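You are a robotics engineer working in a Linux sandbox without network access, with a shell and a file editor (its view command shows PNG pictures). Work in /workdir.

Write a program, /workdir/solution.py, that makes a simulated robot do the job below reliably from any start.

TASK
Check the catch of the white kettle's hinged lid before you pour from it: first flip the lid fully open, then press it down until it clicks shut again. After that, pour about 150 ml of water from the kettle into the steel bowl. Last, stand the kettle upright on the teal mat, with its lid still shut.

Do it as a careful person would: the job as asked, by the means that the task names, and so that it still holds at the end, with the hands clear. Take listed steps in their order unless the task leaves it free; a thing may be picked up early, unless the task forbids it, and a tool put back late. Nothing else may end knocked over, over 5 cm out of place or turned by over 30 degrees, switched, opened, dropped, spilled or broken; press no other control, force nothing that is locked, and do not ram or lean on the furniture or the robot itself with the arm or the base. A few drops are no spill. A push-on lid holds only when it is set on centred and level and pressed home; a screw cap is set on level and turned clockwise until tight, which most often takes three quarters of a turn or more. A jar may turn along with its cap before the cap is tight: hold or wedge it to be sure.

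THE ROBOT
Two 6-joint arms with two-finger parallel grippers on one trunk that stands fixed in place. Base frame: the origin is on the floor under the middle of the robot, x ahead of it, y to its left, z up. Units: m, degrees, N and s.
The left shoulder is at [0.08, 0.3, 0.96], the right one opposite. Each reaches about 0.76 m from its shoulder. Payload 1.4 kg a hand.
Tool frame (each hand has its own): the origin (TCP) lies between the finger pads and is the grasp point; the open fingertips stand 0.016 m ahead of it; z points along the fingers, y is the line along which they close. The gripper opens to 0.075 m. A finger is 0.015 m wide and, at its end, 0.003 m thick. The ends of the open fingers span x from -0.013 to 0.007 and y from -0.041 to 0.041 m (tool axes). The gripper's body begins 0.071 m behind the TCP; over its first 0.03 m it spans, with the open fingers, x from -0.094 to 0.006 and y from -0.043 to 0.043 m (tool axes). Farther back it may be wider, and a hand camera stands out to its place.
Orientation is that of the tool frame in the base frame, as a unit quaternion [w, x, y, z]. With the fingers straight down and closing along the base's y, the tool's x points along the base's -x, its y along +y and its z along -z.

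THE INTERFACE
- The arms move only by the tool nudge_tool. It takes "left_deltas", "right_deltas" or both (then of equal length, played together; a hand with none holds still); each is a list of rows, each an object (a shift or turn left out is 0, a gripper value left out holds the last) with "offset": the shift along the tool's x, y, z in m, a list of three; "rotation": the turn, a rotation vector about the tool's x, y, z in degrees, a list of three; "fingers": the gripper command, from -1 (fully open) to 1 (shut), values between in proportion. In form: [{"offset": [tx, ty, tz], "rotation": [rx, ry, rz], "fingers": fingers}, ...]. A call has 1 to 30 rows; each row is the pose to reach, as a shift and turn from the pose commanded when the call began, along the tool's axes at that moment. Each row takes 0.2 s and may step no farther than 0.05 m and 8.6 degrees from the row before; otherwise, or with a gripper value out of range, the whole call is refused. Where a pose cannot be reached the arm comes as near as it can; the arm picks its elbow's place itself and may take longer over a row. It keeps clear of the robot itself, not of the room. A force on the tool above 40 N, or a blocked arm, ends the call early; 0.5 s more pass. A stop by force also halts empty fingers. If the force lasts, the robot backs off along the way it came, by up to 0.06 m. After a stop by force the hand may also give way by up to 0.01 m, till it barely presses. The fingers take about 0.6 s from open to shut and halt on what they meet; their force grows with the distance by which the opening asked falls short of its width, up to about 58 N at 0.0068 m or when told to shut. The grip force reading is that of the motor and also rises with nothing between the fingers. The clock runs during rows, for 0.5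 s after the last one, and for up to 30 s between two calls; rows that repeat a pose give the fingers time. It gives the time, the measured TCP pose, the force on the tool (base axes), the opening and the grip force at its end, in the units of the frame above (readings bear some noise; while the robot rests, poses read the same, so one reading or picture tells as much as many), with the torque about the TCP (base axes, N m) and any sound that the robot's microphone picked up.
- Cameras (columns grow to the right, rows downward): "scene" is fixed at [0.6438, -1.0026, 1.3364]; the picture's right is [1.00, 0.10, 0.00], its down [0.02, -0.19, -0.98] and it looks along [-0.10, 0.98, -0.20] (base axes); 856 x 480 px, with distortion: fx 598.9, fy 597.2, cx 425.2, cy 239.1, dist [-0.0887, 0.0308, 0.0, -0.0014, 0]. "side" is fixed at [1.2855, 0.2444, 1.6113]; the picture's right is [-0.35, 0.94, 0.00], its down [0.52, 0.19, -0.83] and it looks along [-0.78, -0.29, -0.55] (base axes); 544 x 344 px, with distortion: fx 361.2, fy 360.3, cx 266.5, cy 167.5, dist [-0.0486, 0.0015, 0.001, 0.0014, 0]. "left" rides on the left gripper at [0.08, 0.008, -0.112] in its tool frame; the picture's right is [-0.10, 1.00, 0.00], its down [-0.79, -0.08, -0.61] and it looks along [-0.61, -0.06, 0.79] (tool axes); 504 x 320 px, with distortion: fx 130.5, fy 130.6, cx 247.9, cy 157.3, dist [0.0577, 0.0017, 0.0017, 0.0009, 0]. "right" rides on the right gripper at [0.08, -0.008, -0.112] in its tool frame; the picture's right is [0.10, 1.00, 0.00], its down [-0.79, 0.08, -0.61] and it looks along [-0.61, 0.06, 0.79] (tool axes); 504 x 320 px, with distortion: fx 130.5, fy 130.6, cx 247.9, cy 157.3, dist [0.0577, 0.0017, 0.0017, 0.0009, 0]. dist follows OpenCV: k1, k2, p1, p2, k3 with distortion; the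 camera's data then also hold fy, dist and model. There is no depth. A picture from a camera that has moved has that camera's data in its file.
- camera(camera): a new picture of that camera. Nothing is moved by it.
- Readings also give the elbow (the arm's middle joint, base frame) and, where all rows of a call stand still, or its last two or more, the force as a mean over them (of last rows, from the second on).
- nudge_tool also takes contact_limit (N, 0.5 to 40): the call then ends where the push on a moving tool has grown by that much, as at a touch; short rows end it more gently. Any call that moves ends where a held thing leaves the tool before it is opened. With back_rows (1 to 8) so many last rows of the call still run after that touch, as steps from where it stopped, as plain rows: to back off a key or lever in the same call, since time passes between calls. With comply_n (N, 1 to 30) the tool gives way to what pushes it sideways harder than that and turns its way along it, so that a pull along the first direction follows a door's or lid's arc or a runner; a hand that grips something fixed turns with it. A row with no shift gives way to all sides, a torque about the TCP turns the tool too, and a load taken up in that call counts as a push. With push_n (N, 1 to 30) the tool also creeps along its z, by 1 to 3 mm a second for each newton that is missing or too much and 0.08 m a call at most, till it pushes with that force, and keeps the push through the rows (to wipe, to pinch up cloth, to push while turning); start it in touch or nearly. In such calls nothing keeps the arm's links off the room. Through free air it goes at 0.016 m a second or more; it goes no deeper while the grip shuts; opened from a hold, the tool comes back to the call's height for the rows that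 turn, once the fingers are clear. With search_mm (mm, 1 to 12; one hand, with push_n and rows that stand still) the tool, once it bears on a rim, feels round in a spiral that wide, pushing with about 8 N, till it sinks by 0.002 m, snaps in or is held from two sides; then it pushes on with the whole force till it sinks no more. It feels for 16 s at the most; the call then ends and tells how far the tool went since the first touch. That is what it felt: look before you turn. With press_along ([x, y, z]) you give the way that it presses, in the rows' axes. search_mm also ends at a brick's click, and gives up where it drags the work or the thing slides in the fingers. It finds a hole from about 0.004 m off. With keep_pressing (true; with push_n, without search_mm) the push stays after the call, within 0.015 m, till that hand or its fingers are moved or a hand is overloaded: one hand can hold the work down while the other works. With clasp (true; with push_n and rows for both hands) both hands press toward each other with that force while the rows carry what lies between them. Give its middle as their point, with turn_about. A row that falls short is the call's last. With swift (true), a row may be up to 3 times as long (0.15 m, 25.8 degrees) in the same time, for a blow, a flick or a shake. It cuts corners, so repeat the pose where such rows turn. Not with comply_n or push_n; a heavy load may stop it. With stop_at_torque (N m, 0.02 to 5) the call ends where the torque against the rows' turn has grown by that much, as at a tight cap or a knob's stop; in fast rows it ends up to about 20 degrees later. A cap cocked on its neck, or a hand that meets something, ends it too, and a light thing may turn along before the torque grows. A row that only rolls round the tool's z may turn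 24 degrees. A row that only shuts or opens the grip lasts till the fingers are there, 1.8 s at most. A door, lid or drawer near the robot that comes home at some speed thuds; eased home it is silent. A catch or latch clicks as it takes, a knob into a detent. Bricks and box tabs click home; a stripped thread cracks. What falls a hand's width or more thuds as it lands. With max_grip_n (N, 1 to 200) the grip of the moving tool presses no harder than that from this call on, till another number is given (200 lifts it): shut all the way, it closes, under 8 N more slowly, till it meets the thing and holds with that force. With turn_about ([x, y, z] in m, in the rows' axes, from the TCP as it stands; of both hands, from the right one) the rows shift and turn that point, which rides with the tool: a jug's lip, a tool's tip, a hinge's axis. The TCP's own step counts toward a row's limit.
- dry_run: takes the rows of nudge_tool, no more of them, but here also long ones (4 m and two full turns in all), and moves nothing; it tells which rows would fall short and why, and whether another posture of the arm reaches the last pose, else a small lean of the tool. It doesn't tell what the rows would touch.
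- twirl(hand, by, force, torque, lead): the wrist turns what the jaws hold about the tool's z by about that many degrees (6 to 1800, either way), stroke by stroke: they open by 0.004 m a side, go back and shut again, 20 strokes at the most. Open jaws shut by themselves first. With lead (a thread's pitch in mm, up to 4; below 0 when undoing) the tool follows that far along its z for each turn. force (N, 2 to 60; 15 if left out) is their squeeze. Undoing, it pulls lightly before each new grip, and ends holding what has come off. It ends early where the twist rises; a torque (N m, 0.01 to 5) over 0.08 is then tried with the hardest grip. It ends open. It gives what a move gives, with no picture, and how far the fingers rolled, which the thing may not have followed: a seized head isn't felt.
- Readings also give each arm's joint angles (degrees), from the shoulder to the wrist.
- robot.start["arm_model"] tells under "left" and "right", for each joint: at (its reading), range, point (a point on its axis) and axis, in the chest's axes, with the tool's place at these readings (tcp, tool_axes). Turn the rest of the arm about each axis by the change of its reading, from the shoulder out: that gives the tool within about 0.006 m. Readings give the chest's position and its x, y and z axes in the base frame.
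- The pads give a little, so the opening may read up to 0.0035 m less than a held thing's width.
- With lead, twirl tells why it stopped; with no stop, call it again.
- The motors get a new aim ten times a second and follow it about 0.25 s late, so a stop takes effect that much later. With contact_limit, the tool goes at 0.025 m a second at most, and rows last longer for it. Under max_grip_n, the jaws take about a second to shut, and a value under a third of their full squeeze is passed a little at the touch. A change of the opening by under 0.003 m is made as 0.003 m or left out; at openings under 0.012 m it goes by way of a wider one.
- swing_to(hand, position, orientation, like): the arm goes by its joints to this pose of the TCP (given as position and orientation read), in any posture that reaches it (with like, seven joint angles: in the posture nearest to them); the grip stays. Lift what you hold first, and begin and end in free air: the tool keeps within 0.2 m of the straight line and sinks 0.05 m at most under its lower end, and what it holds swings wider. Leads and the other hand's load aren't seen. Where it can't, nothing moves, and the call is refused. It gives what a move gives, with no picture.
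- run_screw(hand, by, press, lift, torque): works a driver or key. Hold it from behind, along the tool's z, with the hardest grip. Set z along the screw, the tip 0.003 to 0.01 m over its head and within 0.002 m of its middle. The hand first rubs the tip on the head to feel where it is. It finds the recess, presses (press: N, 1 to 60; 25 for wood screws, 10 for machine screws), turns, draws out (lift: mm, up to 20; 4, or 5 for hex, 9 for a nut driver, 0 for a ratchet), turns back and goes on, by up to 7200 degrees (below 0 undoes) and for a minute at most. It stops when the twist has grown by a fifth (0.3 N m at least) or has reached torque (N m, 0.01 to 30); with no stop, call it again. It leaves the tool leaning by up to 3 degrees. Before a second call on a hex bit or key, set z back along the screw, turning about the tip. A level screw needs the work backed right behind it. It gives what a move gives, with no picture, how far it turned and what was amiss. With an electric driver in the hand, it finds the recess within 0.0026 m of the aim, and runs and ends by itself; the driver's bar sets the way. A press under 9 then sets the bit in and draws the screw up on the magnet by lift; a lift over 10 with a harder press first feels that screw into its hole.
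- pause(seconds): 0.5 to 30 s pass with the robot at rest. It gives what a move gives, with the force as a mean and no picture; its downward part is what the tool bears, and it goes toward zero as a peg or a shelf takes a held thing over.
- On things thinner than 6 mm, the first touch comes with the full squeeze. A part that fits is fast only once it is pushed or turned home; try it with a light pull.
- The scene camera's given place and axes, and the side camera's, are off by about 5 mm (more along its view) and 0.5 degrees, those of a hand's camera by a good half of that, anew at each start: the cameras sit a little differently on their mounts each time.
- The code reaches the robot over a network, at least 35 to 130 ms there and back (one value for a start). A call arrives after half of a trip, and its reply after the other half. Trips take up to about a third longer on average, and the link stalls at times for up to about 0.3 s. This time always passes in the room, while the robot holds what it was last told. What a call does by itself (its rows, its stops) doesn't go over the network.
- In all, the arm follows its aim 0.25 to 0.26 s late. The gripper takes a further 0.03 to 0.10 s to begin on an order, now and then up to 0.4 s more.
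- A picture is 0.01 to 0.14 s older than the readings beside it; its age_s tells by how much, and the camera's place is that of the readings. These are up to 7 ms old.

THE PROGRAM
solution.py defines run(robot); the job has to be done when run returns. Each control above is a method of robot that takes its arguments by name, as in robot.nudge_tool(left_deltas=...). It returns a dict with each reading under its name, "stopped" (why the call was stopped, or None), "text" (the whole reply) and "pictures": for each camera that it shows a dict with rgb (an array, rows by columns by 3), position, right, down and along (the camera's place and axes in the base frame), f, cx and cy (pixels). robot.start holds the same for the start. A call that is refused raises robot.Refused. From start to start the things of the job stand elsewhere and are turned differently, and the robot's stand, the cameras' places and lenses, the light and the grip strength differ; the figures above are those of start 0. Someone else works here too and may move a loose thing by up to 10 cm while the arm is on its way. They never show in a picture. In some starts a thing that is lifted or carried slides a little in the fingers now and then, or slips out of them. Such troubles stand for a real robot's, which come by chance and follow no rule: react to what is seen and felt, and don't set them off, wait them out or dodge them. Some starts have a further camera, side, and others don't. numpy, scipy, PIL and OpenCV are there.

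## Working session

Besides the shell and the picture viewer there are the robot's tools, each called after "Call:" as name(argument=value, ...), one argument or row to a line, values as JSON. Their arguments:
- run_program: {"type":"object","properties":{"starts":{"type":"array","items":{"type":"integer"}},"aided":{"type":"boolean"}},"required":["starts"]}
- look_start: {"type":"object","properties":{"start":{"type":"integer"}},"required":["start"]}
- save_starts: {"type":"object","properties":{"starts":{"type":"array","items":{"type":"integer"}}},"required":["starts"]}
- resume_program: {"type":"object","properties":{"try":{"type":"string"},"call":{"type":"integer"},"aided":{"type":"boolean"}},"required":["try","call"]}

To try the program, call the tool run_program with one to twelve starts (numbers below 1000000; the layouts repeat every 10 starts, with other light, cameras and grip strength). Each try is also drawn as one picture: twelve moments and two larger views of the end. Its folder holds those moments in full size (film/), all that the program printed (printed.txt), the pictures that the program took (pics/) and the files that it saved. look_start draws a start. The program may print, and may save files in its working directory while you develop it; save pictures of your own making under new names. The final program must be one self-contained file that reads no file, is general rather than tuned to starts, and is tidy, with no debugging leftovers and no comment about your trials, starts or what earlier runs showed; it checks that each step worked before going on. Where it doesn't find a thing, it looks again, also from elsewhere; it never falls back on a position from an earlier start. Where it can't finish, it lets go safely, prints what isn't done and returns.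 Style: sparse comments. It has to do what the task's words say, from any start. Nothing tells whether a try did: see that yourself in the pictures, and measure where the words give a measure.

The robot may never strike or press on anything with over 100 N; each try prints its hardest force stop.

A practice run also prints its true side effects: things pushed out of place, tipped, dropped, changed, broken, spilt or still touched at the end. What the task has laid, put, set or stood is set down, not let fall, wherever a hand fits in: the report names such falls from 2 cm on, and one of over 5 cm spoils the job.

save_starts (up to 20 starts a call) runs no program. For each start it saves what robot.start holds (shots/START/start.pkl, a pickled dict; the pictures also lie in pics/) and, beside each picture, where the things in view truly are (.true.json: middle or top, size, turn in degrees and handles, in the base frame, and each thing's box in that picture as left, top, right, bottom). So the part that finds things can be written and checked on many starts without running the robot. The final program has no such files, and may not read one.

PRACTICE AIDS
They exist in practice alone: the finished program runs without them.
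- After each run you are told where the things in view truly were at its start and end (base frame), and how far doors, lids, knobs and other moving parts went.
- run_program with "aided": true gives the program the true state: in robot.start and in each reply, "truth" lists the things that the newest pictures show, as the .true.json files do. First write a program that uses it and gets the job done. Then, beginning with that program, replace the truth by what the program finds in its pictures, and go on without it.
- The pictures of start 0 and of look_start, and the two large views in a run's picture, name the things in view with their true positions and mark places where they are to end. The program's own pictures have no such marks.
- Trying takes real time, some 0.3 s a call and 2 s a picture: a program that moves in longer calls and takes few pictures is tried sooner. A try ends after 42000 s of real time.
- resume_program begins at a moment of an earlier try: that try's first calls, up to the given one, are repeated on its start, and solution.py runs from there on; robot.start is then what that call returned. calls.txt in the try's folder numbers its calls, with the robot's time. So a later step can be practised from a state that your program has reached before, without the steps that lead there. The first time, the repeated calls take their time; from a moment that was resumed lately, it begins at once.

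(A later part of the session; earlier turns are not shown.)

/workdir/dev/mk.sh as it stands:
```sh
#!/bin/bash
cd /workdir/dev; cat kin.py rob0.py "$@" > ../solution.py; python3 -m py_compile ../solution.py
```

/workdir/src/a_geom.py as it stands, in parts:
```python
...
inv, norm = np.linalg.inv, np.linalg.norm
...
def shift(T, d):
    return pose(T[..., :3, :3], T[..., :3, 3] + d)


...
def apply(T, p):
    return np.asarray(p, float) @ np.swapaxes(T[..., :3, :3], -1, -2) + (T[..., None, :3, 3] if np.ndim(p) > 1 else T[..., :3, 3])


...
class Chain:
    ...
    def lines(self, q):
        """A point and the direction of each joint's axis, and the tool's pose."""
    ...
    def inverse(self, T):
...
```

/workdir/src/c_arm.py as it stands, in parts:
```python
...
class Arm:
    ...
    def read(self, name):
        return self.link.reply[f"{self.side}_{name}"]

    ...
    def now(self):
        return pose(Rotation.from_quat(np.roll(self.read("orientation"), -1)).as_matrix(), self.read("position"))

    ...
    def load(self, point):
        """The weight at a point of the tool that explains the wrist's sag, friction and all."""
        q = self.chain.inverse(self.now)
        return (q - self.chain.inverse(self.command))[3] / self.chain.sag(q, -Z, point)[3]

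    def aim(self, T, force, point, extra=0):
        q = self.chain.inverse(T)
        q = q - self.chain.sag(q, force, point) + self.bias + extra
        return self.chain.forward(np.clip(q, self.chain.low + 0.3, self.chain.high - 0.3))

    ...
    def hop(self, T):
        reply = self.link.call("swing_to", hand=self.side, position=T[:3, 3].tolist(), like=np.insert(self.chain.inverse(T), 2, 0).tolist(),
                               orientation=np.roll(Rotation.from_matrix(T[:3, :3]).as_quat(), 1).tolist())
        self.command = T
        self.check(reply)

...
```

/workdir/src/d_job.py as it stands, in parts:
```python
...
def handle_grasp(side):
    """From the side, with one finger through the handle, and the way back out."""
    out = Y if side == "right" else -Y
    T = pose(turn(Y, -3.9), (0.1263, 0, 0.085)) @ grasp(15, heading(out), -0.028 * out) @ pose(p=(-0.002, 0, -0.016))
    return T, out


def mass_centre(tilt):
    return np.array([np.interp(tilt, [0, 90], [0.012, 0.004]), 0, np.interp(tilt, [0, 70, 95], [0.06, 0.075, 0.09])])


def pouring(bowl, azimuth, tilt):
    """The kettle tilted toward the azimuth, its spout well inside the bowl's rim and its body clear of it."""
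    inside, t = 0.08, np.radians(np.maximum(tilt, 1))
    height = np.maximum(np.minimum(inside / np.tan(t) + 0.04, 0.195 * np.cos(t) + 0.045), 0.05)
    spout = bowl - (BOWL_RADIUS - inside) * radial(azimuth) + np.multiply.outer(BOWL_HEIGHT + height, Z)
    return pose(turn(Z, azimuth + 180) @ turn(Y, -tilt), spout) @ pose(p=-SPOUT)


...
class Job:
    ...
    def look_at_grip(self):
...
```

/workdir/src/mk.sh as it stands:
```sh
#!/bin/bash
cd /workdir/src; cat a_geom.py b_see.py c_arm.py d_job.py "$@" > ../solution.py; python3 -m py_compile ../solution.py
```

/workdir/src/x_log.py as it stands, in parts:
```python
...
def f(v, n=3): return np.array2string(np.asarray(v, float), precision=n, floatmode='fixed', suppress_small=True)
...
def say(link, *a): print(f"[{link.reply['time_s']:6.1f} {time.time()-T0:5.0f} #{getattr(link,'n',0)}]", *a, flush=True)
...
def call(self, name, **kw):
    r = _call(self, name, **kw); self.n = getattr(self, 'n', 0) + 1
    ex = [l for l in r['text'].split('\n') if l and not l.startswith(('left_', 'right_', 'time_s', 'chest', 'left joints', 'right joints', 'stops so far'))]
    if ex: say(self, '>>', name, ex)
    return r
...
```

```bash
cd /workdir; awk '/^def run/,0' runs/022_start2/solution.py | cut -c1-220; grep -n "def weigh" -A14 runs/022_start2/solution.py | cut -c1-220; head -60 runs/022_start2/printed.txt | cut -c1-200
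```

```text
def run(robot):
    B = np.array([0.546, -0.155, 0.962]); sh = dict(reply=robot.start)
    R = Arm(robot, 'right', sh); L = Arm(robot, 'left', sh)
    g = GB(-1); az = -60; e = np.eye(6)[3]
    c = lambda t: apply(inv(g), com(t))
    P = lambda t: PP(B, az, t) @ g
    R.goal, R.force, R.point = P(45), -10.96 * Z, c(45); R.hop(R.aim(R.goal, R.force, R.point))
    R.go(P(70), point=c(70), step=0.02, deg=4)
    log = []; gk = g
    for t in np.arange(70, 97.1, 1):
        R.go(P(t), point=c(t)); q = R.joints(R.command); row = []
        for a in (1.2, 1.6, 2.0, 0, -1.2, -1.6, -2.0):
            R.hop(R.chain.fk(q + a * e)); row.append(R.lag()[3])
            log.append(dict(t=t, a=a, cmd=R.command, r={k: v for k, v in R.r.items() if k not in ('pictures',)}))
        per = R.chain.sag(R.joints(R.now), -Z, c(t))[3]
        print(t, round(R.r['time_s'], 1), np.round(row, 2), round((row[1] + row[2] + row[5] + row[6]) / 4 / per, 3), np.round(q, 1))
        if t % 3 == 1:
            gk = inv(look(R, R.now @ inv(gk), t == 70)) @ R.now
    pickle.dump(log, open('log.pkl', 'wb'))
    R.go(P(70), point=c(70), step=0.02, deg=4); q = R.joints(R.command)
    for i in range(3):
        row = []
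        for a in (1.2, 1.6, 2.0, 0, -1.2, -1.6, -2.0):
            R.hop(R.chain.fk(q + a * e)); row.append(R.lag()[3])
        print(np.round(row, 2), round((row[1] + row[2] + row[5] + row[6]) / 4 / R.chain.sag(R.joints(R.now), -Z, c(70))[3], 3))
    look(R, R.now @ inv(gk))
    R.go(P(45), P(20), P(0), point=c(0), step=0.025, deg=5)
    q = R.joints(R.goal); q[0] = -40
    R.move(R.chain.fk(q), step=0.04)
    for q in [[30, 30, 50, 40, 90, -100], [48, 44, 42, 34, 90, -110]]:
        L.move(L.chain.fk(np.array(q, float)))
    L.log('look', 'left')
70.0 95.4 [12.63 12.23 12.16 13.71 14.03 13.59 13.56] 10.398 [33.1  0.4 82.4 -9.2 78.5 74.2]
   look  0.57 52 K [0.4227 0.0758 1.1052] up [ 0.4765 -0.8026  0.3588] tool in K [ 0.1253 -0.0142  0.0936] z [-0.0024 -0.9713 -0.2377]
71.0 101.9 [12.52 12.14 11.94 13.53 14.26 13.87 14.18] 10.598 [32.6  0.3 82.5 -9.5 77.9 75.4]
72.0 108.0 [12.1  11.94 12.02 13.76 13.66 14.05 13.84] 10.523 [32.1  0.3 82.7 -9.9 77.3 76.5]
73.0 114.0 [11.93 12.27 11.82 13.63 14.03 14.22 14.35] 10.787 [ 31.6   0.2  82.9 -10.2  76.8  77.7]
   look  0.51 52 K [0.4209 0.0725 1.1089] up [ 0.4967 -0.8121  0.3063] tool in K [ 0.1256 -0.01    0.0923] z [ 0.0275 -0.9721 -0.233 ]
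74.0 120.1 [12.21 12.45 12.27 13.32 13.83 13.74 14.  ] 10.71 [ 31.    0.2  83.  -10.6  76.2  78.8]
75.0 126.2 [11.82 12.15 12.24 13.72 13.61 13.83 13.65] 10.582 [ 30.5   0.2  83.2 -10.9  75.6  80. ]
76.0 132.2 [12.16 11.93 11.82 13.52 14.02 13.5  13.99] 10.527 [ 30.    0.1  83.4 -11.3  75.   81.1]
   look  0.54 51 K [0.4191 0.0703 1.1173] up [ 0.5213 -0.8162  0.2493] tool in K [ 0.1261 -0.0066  0.092 ] z [ 0.0665 -0.9747 -0.2135]
77.0 138.3 [11.49 12.17 12.08 12.85 13.68 13.84 13.9 ] 10.702 [ 29.4   0.1  83.6 -11.7  74.4  82.3]
78.0 144.3 [12.37 11.94 12.05 13.23 13.72 13.5  13.21] 10.371 [ 28.9   0.1  83.8 -12.1  73.9  83.4]
79.0 150.3 [12.35 11.95 12.09 13.46 13.71 13.85 13.67] 10.633 [ 28.3   0.1  84.  -12.5  73.3  84.6]
   look  0.46 51 K [0.4171 0.0672 1.1257] up [ 0.5566 -0.8071  0.1969] tool in K [ 0.1264 -0.006   0.0927] z [ 0.0708 -0.9818 -0.1759]
80.0 156.6 [12.   11.67 11.39 12.98 13.79 13.62 13.82] 10.497 [ 27.8   0.   84.2 -12.9  72.7  85.8]
81.0 162.6 [11.7  11.41 11.57 13.29 13.66 13.57 13.93] 10.508 [ 27.2   0.   84.4 -13.3  72.2  87. ]
82.0 168.6 [11.76 12.14 11.61 13.07 13.22 13.48 13.17] 10.516 [ 26.7   0.   84.7 -13.7  71.6  88.2]
   look  0.45 51 K [0.4142 0.0618 1.1322] up [ 0.5968 -0.7876  0.1534] tool in K [ 0.1257 -0.0116  0.094 ] z [ 0.037  -0.9901 -0.1357]
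83.0 174.7 [11.54 11.22 11.94 13.15 13.12 13.21 13.15] 10.359 [ 26.1   0.1  84.9 -14.1  71.1  89.4]
84.0 180.8 [10.93 11.5  10.93 12.81 12.9  12.61 13.05] 10.139 [ 25.6   0.1  84.7 -14.2  70.5  90.6]
85.0 187.0 [11.07 11.43 11.05 12.68 12.97 13.06 12.73] 10.209 [ 25.    0.2  84.6 -14.4  70.   91.8]
   look  0.61 51 K [0.4144 0.0589 1.1416] up [ 0.6085 -0.7875  0.0975] tool in K [ 0.1257 -0.0136  0.0942] z [ 0.0158 -0.992  -0.1255]
86.0 193.1 [10.89 11.17 11.   12.6  13.14 12.82 12.99] 10.24 [ 24.5   0.3  84.4 -14.5  69.5  93. ]
87.0 199.1 [11.85 11.43 11.43 12.8  12.92 12.75 12.81] 10.375 [ 23.9   0.4  84.3 -14.7  69.   94.2]
88.0 205.1 [10.96 10.76 11.25 12.72 13.21 13.18 12.59] 10.255 [ 23.4   0.5  84.2 -14.8  68.4  95.4]
   look  0.55 51 K [0.4152 0.0558 1.1531] up [ 0.6098 -0.7911  0.0477] tool in K [ 0.1258 -0.0138  0.0946] z [ 0.0141 -0.9923 -0.1231]
89.0 211.2 [10.83 10.89 10.83 12.71 12.66 12.44 12.36] 10.043 [ 22.8   0.6  84.1 -15.   67.9  96.6]
90.0 217.2 [10.51 10.85 10.56 11.65 12.48 12.59 12.39] 10.11 [ 22.3   0.7  84.  -15.2  67.4  97.8]
91.0 223.2 [10.62 10.22 10.47 11.84 11.97 12.17 12.46] 9.969 [ 21.7   0.8  83.9 -15.4  66.9  99.1]
   look  0.53 51 K [0.4149 0.0518 1.1655] up [ 0.6146 -0.7888 -0.0097] tool in K [ 0.1261 -0.0138  0.0943] z [ 0.0134 -0.9919 -0.1262]
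92.0 229.3 [10.36 10.52 10.09 11.22 11.71 12.11 11.26] 9.607 [ 21.1   0.9  83.8 -15.6  66.5 100.3]
93.0 235.6 [10.22 10.08  9.89 11.77 11.32 11.58 11.76] 9.619 [ 20.6   1.1  83.7 -15.8  66.  101.5]
94.0 241.6 [ 9.47  9.74  9.53 11.1  11.56 11.11 11.01] 9.198 [ 20.    1.2  83.7 -16.1  65.5 102.8]
   look  0.56 50 K [0.4171 0.0486 1.1827] up [ 0.6176 -0.7847 -0.0533] tool in K [ 0.126  -0.0138  0.0943] z [ 0.0124 -0.9919 -0.1265]
95.0 247.7 [ 9.88 10.02 10.01 10.96 11.17 10.7  11.23] 9.415 [ 19.5   1.3  83.6 -16.3  65.1 104. ]
96.0 253.9 [ 9.06  9.47  9.17 10.29 11.14 10.65 11.07] 9.162 [ 18.9   1.5  83.6 -16.6  64.6 105.3]
97.0 260.0 [ 8.95  9.42  9.02 10.37 10.21 10.5  10.52] 9.025 [ 18.4   1.6  83.6 -16.9  64.2 106.5]
   look  0.56 50 K [0.4166 0.0433 1.1974] up [ 0.6215 -0.7755 -0.1109] tool in K [ 0.1257 -0.0137  0.094 ] z [ 0.0136 -0.992  -0.1259]
[10.35 10.22 10.71 12.11 12.03 12.38 12.3 ] 8.985
[10.46 10.53 10.1  11.87 12.27 11.77 12.22] 8.772
[11.08 10.91 10.51 12.05 12.31 12.28 11.83] 8.892
   look  0.6 51 K [0.4147 0.07   1.1213] up [ 0.5584 -0.7518  0.3507] tool in K [ 0.1256 -0.0138  0.0943] z [ 0.0147 -0.9918 -0.1267]
look     318.0 l err [ 4.  1. 10.] [-0.3  1.4 -4.1  1.9  0.1 -0.0] lag [-0.29  1.29 -3.88  1.83  0.11 -0.04] F [2.4, -3.2, 2.7] M [0.05, 0.08, 0.02] gap 0.075 lid -0.0 [0.325, -0.74, 1.267] yaw 38.0 t
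```

```bash
cd /workdir; sed -n 95,104p runs/023_start2/calls.txt; cat > src/x_exp.py <<'EOF'
def run(robot):
    job = Job(robot); arm = job.holder = job.right; job.held = job.planned = handle_grasp('right')[0]
    job.bowl = np.array([0.548, -0.153, 0.9]); job.weight = 10.6
    arm.goal = pouring(job.bowl, -75, 45) @ job.held; arm.force = -10.6 * Z; arm.point = apply(inv(job.held), mass_centre(45))
    C = arm.aim(arm.goal, arm.force, arm.point); arm.hop(C); q = arm.chain.inverse(C); job.look_at_grip()
    e = np.eye(6)
    def test(name, up, down, n=7, pause=False):
        rows = []
        for i in range(n):
            r = []
            for T in (up, down):
                arm.hop(T); r.append(arm.load(arm.point))
                if pause: job.link.call('pause', seconds=0.5); r.append(arm.load(arm.point))
            rows.append(r)
        rows = np.array(rows); say(job.link, name, 'mean', f(rows[1:].mean(0), 2), 'sd', f(rows[1:].std(0), 2)); print('      ', f(rows.T, 2).replace('\n', ''))
    F = arm.chain.forward
    for a in (1.5, 2, 3, 4.5): test(f'wrist {a}', F(q + a * e[3]), F(q - a * e[3]))
    test('wrist 3 pause', F(q + 3 * e[3]), F(q - 3 * e[3]), 4, True)
    for d in (0.006, 0.015): test(f'z {d}', shift(C, -d * Z), shift(C, d * Z))
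    test('elbow-wrist', F(q + 2 * e[3] - 1.2 * e[2]), F(q - 2 * e[3] + 1.2 * e[2]))
    test('elbow-wrist4', F(q + 4 * e[3] - 2.4 * e[2]), F(q - 4 * e[3] + 2.4 * e[2]))
    job.look_at_grip()
    print(job.link.reply['right_orientation'], job.link.reply['right_joint angles'], job.link.reply['text'])
EOF
cd src; ./mk.sh x_log.py x_exp.py
```

```text
95 84.2 s swing_to
96 85.1 s swing_to
97 86.0 s swing_to
98 86.8 s swing_to
99 86.9 s camera
100 87.7 s swing_to
101 88.5 s swing_to
102 89.3 s swing_to
103 90.0 s swing_to
104 90.8 s swing_to
```

Call:
resume_program(
  try="023_start2",
  call=98,
  aided=true,
)

```text
start 2: the program ran to its end; ended at 192 s after 131 calls; force stops 0; side effects: kettle tipped; kettle is still touched; picture: runs/024_start2/film.png
truly, at the start (base frame, m): kettle lid middle [0.484, 0.241, 1.099], turned to -0.0 degrees (shut 0.0, open 82.0); kettle middle [0.456, 0.24, 0.998], turned -177.0 degrees; steel mixing bowl middle [0.546, -0.155, 0.962], turned -142.0 degrees; silicone mat middle [0.713, 0.143, 0.903], turned 102.0 degrees; silicone spatula middle [0.468, -0.481, 0.906], turned -90.0 degrees; cream jar lid middle [0.665, -0.5, 0.949], turned -80.0 degrees; cream jar middle [0.665, -0.5, 0.926], turned -80.0 degrees; cream jar lid middle [0.645, -0.625, 0.949], turned -60.0 degrees
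truly, at the end (base frame, m): kettle lid middle [0.538, -0.02, 1.199], turned to -0.0 degrees (shut 0.0, open 82.0); kettle middle [0.494, 0.055, 1.142], turned 118.0 degrees; steel mixing bowl middle [0.546, -0.155, 0.962], turned -142.0 degrees; silicone mat middle [0.713, 0.143, 0.903], turned 102.0 degrees; kettle switch middle [0.542, 0.161, 1.098], turned to -0.0 degrees (shut 0.0, open 14.0); medium glass beaker middle [0.701, 0.321, 0.947], turned -102.0 degrees
truly, parts that move: kettle lid turns from 0 (shut) to 82 (open) degrees: -0 at the start, -0 to 82 on the way, -0 at the end; kettle switch turns from 0 (shut) to 14 (open) degrees: -0 at the start, -0 to -0 on the way, -0 at the end
ist 1.5 mean [10.13 11.26] sd [0.23 0.25]
       [[10.75 10.49 10.40  9.85  9.97 10.04 10.02] [10.93 11.30 11.71 11.09 11.23 11.33 10.89]]
[ 109.2   199 #30] wrist 2 mean [10.16 10.96] sd [0.22 0.38]
       [[10.01  9.88 10.53 10.07 10.08 10.03 10.39] [11.30 11.40 10.20 11.04 11.18 10.82 11.09]]
[ 120.5   222 #44] wrist 3 mean [10.46 10.88] sd [0.30 0.24]
       [[10.54 10.74 10.63 10.71 10.57  9.91 10.18] [10.88 10.49 11.11 11.02 11.00 11.07 10.59]]
[ 131.7   244 #58] wrist 4.5 mean [11.04 10.66] sd [0.20 0.10]
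       [[10.68 10.80 11.42 11.20 10.92 10.97 10.94] [10.10 10.69 10.70 10.71 10.79 10.57 10.49]]
[ 146.3   274 #74] wrist 3 pause mean [10.76 10.74 10.98 10.91] sd [0.37 0.37 0.14 0.17]
       [[10.56 10.98 10.24 11.06] [10.64 10.89 10.23 11.09] [11.04 11.12 10.78 11.02] [10.95 10.86 10.73 11.14]]
[ 157.6   296 #88] z 0.006 mean [11.19 10.00] sd [0.13 0.12]
       [[10.79 11.03 11.32 11.34 11.18 11.02 11.25] [10.34 10.20 10.12 10.01  9.86  9.90  9.94]]
[ 170.3   321 #102] z 0.015 mean [12.03  9.28] sd [0.10 0.04]
       [[11.40 11.89 12.15 11.94 11.99 12.14 12.07] [ 9.42  9.23  9.28  9.36  9.25  9.31  9.26]]
[ 181.2   341 #116] elbow-wrist mean [10.38 10.85] sd [0.33 0.32]
       [[11.65 10.05  9.96 10.96 10.43 10.57 10.33] [11.66 11.21 11.19 10.25 10.72 10.82 10.88]]
[ 192.3   363 #130] elbow-wrist4 mean [10.48 10.94] sd [0.16 0.20]
       [[ 9.98 10.61 10.65 10.54 10.40 10.50 10.16] [10.27 11.09 11.01 11.17 10.78 10.99 10.59]]
[ 192.3   363 #131]   grip r 0.59 0.0194 held [ 0.126 -0.009  0.103] [-0.00 -1.00 -0.06] com [ 0.0165 -0.1187 -0.0066] K [0.477 0.096 1.054] up [ 0.36 -0.64  0.68] W 10.6  lid -0.0 [0.538, -0.02, 1.199] yaw 118.0 tilt 41 foot 0.994
[0.512, 0.155, 0.741, 0.406] [45.7, 23.6, 0.0, 62.5, 12.8, 109.0, 53.1] time_s: 192.3
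left_position: [0.2761, 0.4014, 1.2186]
left_orientation: [0.487, -0.191, 0.845, 0.108]
left_wrist_force: [1.0, -1.1, 0.7]
left_moment: [-0.04, 0.05, 0.03]
left_finger_gap: 0.0488
left_grip_force: 0.0
left_joint angles: [-25.2, -30.4, 0.0, 85.5, 65.0, 90.0, 0.2]
left_elbow: [-0.0429, 0.2509, 1.1882]
right_position: [0.495, 0.1163, 1.2144]
right_orientation: [0.512, 0.155, 0.741, 0.406]
right_wrist_force: [5.0, 4.7, -4.3]
right_moment: [0.67, 0.03, 0.02]
right_finger_gap: 0.0194
right_grip_force: 49.6
right_joint angles: [45.7, 23.6, 0.0, 62.5, 12.8, 109.0, 53.1]
right_elbow: [0.1478, -0.2099, 1.2021]
chest position: [0.0001, -0.0002, 0.9601]
chest axes: [[1.0, 0.0, -0.0002], [0.0, 1.0, 0.0], [0.0002, 0.0, 1.0]]
```

```bash
cd /workdir; python3 - <<'EOF'
p='src/x_exp.py'; s=open(p).read()
a=s.index("    for a in (1.5")
s=s[:a]+'''    def wr():
        P, A, T = arm.chain.lines(arm.chain.inverse(arm.now)); Fv, M = np.array(arm.read('wrist_force')), np.array(arm.read('moment'))
        return A[3] @ (M + np.cross(T[:3, 3] - P[3], Fv)) / (A[3] @ np.cross(apply(T, arm.point) - P[3], -Z))
    for d in (0.015,):
        for i in range(6):
            arm.hop(shift(C, (-1) ** i * d * Z)); r = [arm.load(arm.point), arm.now[2, 3] * 100]
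            for k in range(2): job.link.call('pause', seconds=0.5); r += [arm.load(arm.point), wr(), arm.now[2, 3] * 100]
            print(d, f(r, 2), f(arm.chain.inverse(arm.now) - arm.chain.inverse(arm.command), 2))
    for i in range(6):
        arm.hop(F(q + (-1) ** i * 1.5 * e[3])); r = [arm.load(arm.point), arm.now[2, 3] * 100]
        for k in range(2): job.link.call('pause', seconds=0.5); r += [arm.load(arm.point), wr(), arm.now[2, 3] * 100]
        print('wrist', f(r, 2), f(arm.chain.inverse(arm.now) - arm.chain.inverse(arm.command), 2))
    job.look_at_grip()
    for d in (0.01, 0.015, 0.02, 0.03):
        test(f'z {d}', shift(C, -d * Z), shift(C, d * Z), 8); job.look_at_grip()
'''
open(p,'w').write(s)
EOF
cd src; ./mk.sh x_log.py x_exp.py
```

```text
(no output)
```

Call:
resume_program(
  try="023_start2",
  call=98,
  aided=true,
)

```text
start 2: the program ran to its end; ended at 184 s after 107 calls; force stops 0; side effects: kettle tipped; kettle is still touched; picture: runs/025_start2/film.png
truly, at the start (base frame, m): kettle lid middle [0.484, 0.241, 1.099], turned to -0.0 degrees (shut 0.0, open 82.0); kettle middle [0.456, 0.24, 0.998], turned -177.0 degrees; steel mixing bowl middle [0.546, -0.155, 0.962], turned -142.0 degrees; silicone mat middle [0.713, 0.143, 0.903], turned 102.0 degrees; silicone spatula middle [0.468, -0.481, 0.906], turned -90.0 degrees; cream jar lid middle [0.665, -0.5, 0.949], turned -80.0 degrees; cream jar middle [0.665, -0.5, 0.926], turned -80.0 degrees; cream jar lid middle [0.645, -0.625, 0.949], turned -60.0 degrees
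truly, at the end (base frame, m): kettle lid middle [0.532, -0.027, 1.253], turned to -0.0 degrees (shut 0.0, open 82.0); kettle middle [0.489, 0.05, 1.196], turned 118.0 degrees; steel mixing bowl middle [0.546, -0.155, 0.962], turned -142.0 degrees; silicone mat middle [0.713, 0.143, 0.903], turned 102.0 degrees; kettle switch middle [0.54, 0.156, 1.154], turned to -0.0 degrees (shut 0.0, open 14.0); medium glass beaker middle [0.701, 0.321, 0.947], turned -102.0 degrees
truly, parts that move: kettle lid turns from 0 (shut) to 82 (open) degrees: -0 at the start, -0 to -0 on the way, -0 at the end; kettle switch turns from 0 (shut) to 14 (open) degrees: -0 at the start, -0 to -0 on the way, -0 at the end
.06 118.15] [ 0.13  5.76  3.31 12.26 -0.97  2.01]
wrist [  9.85 121.01   9.91  10.97 121.03   9.93  10.89 121.04] [ 0.16  4.11  3.79 10.50 -0.95  2.00]
wrist [ 11.22 121.65  11.23  14.96 121.65  11.15  15.31 121.67] [ 0.06  4.09  3.77 12.08 -1.05  2.11]
wrist [ 10.06 121.05   9.94  13.59 121.07   9.97  13.24 121.08] [ 0.06  4.01  3.85 10.54 -1.05  1.98]
wrist [ 11.43 121.73  11.40  15.68 121.77  11.43  15.71 121.78] [ 0.10  4.14  3.43 12.37 -1.00  2.12]
wrist [ 10.27 121.37   9.96   6.57 121.32   9.96   8.10 121.32] [ 0.05  4.01  3.52 10.59 -1.11  1.98]
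wrist [ 10.96 122.08  10.94   7.43 122.07  10.94   8.20 122.07] [ 0.04  4.06  3.38 11.94 -1.08  2.07]
[ 122.9    72 #39]   grip r 0.67 0.0206 held [ 0.127 -0.008  0.090] [ 0.04 -0.98 -0.21] com [ 0.0075 -0.1190 -0.0105] K [0.482 0.090 1.067] up [ 0.23 -0.69  0.68] W 10.6  lid -0.0 [0.518, -0.037, 1.211] yaw 108.0 tilt 41 foot 1.009
[ 136.5    99 #55] z 0.01 mean [11.60  9.77] sd [0.11 0.16]
       [[10.95 11.61 11.71 11.75 11.66 11.41 11.47 11.58] [ 9.69  9.68  9.96  9.72  9.53  9.76 10.03  9.72]]
[ 136.5   100 #56]   grip r 0.68 0.0204 held [ 0.127 -0.006  0.092] [ 0.06 -0.98 -0.18] com [ 0.0089 -0.1191 -0.0106] K [0.479 0.088 1.084] up [ 0.25 -0.69  0.68] W 10.6  lid -0.0 [0.518, -0.038, 1.229] yaw 110.0 tilt 42 foot 1.026
[ 151.1   132 #72] z 0.015 mean [12.01  9.40] sd [0.09 0.17]
       [[11.84 12.08 11.97 11.90 11.92 11.94 12.14 12.09] [ 9.22  9.21  9.18  9.26  9.60  9.55  9.56  9.44]]
[ 151.1   132 #73]   grip r 0.62 0.0198 held [ 0.126 -0.009  0.099] [ 0.01 -0.99 -0.11] com [ 0.0143 -0.1187 -0.0072] K [0.475 0.092 1.090] up [ 0.32 -0.67  0.67] W 10.6  lid -0.0 [0.526, -0.031, 1.235] yaw 116.0 tilt 42 foot 1.031
[ 166.9   166 #89] z 0.02 mean [12.70  9.11] sd [0.14 0.19]
       [[12.47 12.87 12.75 12.62 12.74 12.42 12.66 12.85] [ 9.02  9.16  8.97  8.77  9.25  9.43  9.04  9.13]]
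[ 166.9   167 #90]   grip r 0.61 0.0196 held [ 0.125 -0.011  0.100] [-0.01 -1.00 -0.07] com [ 0.0153 -0.1184 -0.0081] K [0.472 0.091 1.101] up [ 0.34 -0.66  0.67] W 10.6  lid -0.0 [0.529, -0.03, 1.244] yaw 118.0 tilt 42 foot 1.041
[ 184.1   202 #106] z 0.03 mean [12.74  9.05] sd [0.15 0.15]
       [[12.81 13.06 12.62 12.81 12.60 12.62 12.75 12.72] [ 8.96  9.14  9.05  8.84  9.28  9.13  8.85  9.06]]
[ 184.1   203 #107]   grip r 0.61 0.0196 held [ 0.127 -0.013  0.104] [-0.02 -1.00 -0.02] com [ 0.0180 -0.1202 -0.0103] K [0.468 0.090 1.109] up [ 0.38 -0.64  0.67] W 10.6  lid -0.0 [0.532, -0.027, 1.253] yaw 118.0 tilt 42 foot 1.049
```

```bash
cd /workdir; cut -c1-200 runs/025_start2/printed.txt | head -20
```

```text
[  87.6     3 #2]   grip r 0.6 0.0206 held [ 0.126 -0.012  0.092] [ 0.01 -0.97 -0.23] com [ 0.0067 -0.1184 -0.0104] K [0.482 0.088 1.052] up [ 0.23 -0.66  0.71] W 10.6  lid -0.0 [0.519, -0.032, 1.199]
0.015 [ 10.69 124.38  10.71   8.78 124.39  10.66   9.59 124.37] [ 0.15  3.33  2.75 11.66 -1.10  2.04]
0.015 [ 12.29 117.93  12.27   5.36 117.91  12.29   4.19 117.93] [ 0.18  5.94  3.19 12.59 -1.01  2.00]
0.015 [  9.58 125.12   9.90  14.39 124.71  10.09  13.03 124.70] [ 0.14  3.04  2.96 11.14 -1.00  2.02]
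0.015 [ 12.05 118.03  12.12   5.32 118.05  12.17   4.80 118.07] [ 0.14  5.94  3.06 12.52 -1.05  1.95]
0.015 [  9.32 125.17   9.96  13.71 124.49   9.97  14.53 124.48] [ 0.08  3.01  3.35 10.98 -1.07  2.05]
0.015 [ 11.85 118.15  12.30   6.12 118.14  11.88   6.06 118.15] [ 0.13  5.76  3.31 12.26 -0.97  2.01]
wrist [  9.85 121.01   9.91  10.97 121.03   9.93  10.89 121.04] [ 0.16  4.11  3.79 10.50 -0.95  2.00]
wrist [ 11.22 121.65  11.23  14.96 121.65  11.15  15.31 121.67] [ 0.06  4.09  3.77 12.08 -1.05  2.11]
wrist [ 10.06 121.05   9.94  13.59 121.07   9.97  13.24 121.08] [ 0.06  4.01  3.85 10.54 -1.05  1.98]
wrist [ 11.43 121.73  11.40  15.68 121.77  11.43  15.71 121.78] [ 0.10  4.14  3.43 12.37 -1.00  2.12]
wrist [ 10.27 121.37   9.96   6.57 121.32   9.96   8.10 121.32] [ 0.05  4.01  3.52 10.59 -1.11  1.98]
wrist [ 10.96 122.08  10.94   7.43 122.07  10.94   8.20 122.07] [ 0.04  4.06  3.38 11.94 -1.08  2.07]
[ 122.9    72 #39]   grip r 0.67 0.0206 held [ 0.127 -0.008  0.090] [ 0.04 -0.98 -0.21] com [ 0.0075 -0.1190 -0.0105] K [0.482 0.090 1.067] up [ 0.23 -0.69  0.68] W 10.6  lid -0.0 [0.518, -0.037, 1.21
[ 136.5    99 #55] z 0.01 mean [11.60  9.77] sd [0.11 0.16]
       [[10.95 11.61 11.71 11.75 11.66 11.41 11.47 11.58] [ 9.69  9.68  9.96  9.72  9.53  9.76 10.03  9.72]]
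[ 136.5   100 #56]   grip r 0.68 0.0204 held [ 0.127 -0.006  0.092] [ 0.06 -0.98 -0.18] com [ 0.0089 -0.1191 -0.0106] K [0.479 0.088 1.084] up [ 0.25 -0.69  0.68] W 10.6  lid -0.0 [0.518, -0.038, 1.22
[ 151.1   132 #72] z 0.015 mean [12.01  9.40] sd [0.09 0.17]
       [[11.84 12.08 11.97 11.90 11.92 11.94 12.14 12.09] [ 9.22  9.21  9.18  9.26  9.60  9.55  9.56  9.44]]
[ 151.1   132 #73]   grip r 0.62 0.0198 held [ 0.126 -0.009  0.099] [ 0.01 -0.99 -0.11] com [ 0.0143 -0.1187 -0.0072] K [0.475 0.092 1.090] up [ 0.32 -0.67  0.67] W 10.6  lid -0.0 [0.526, -0.031, 1.23
```

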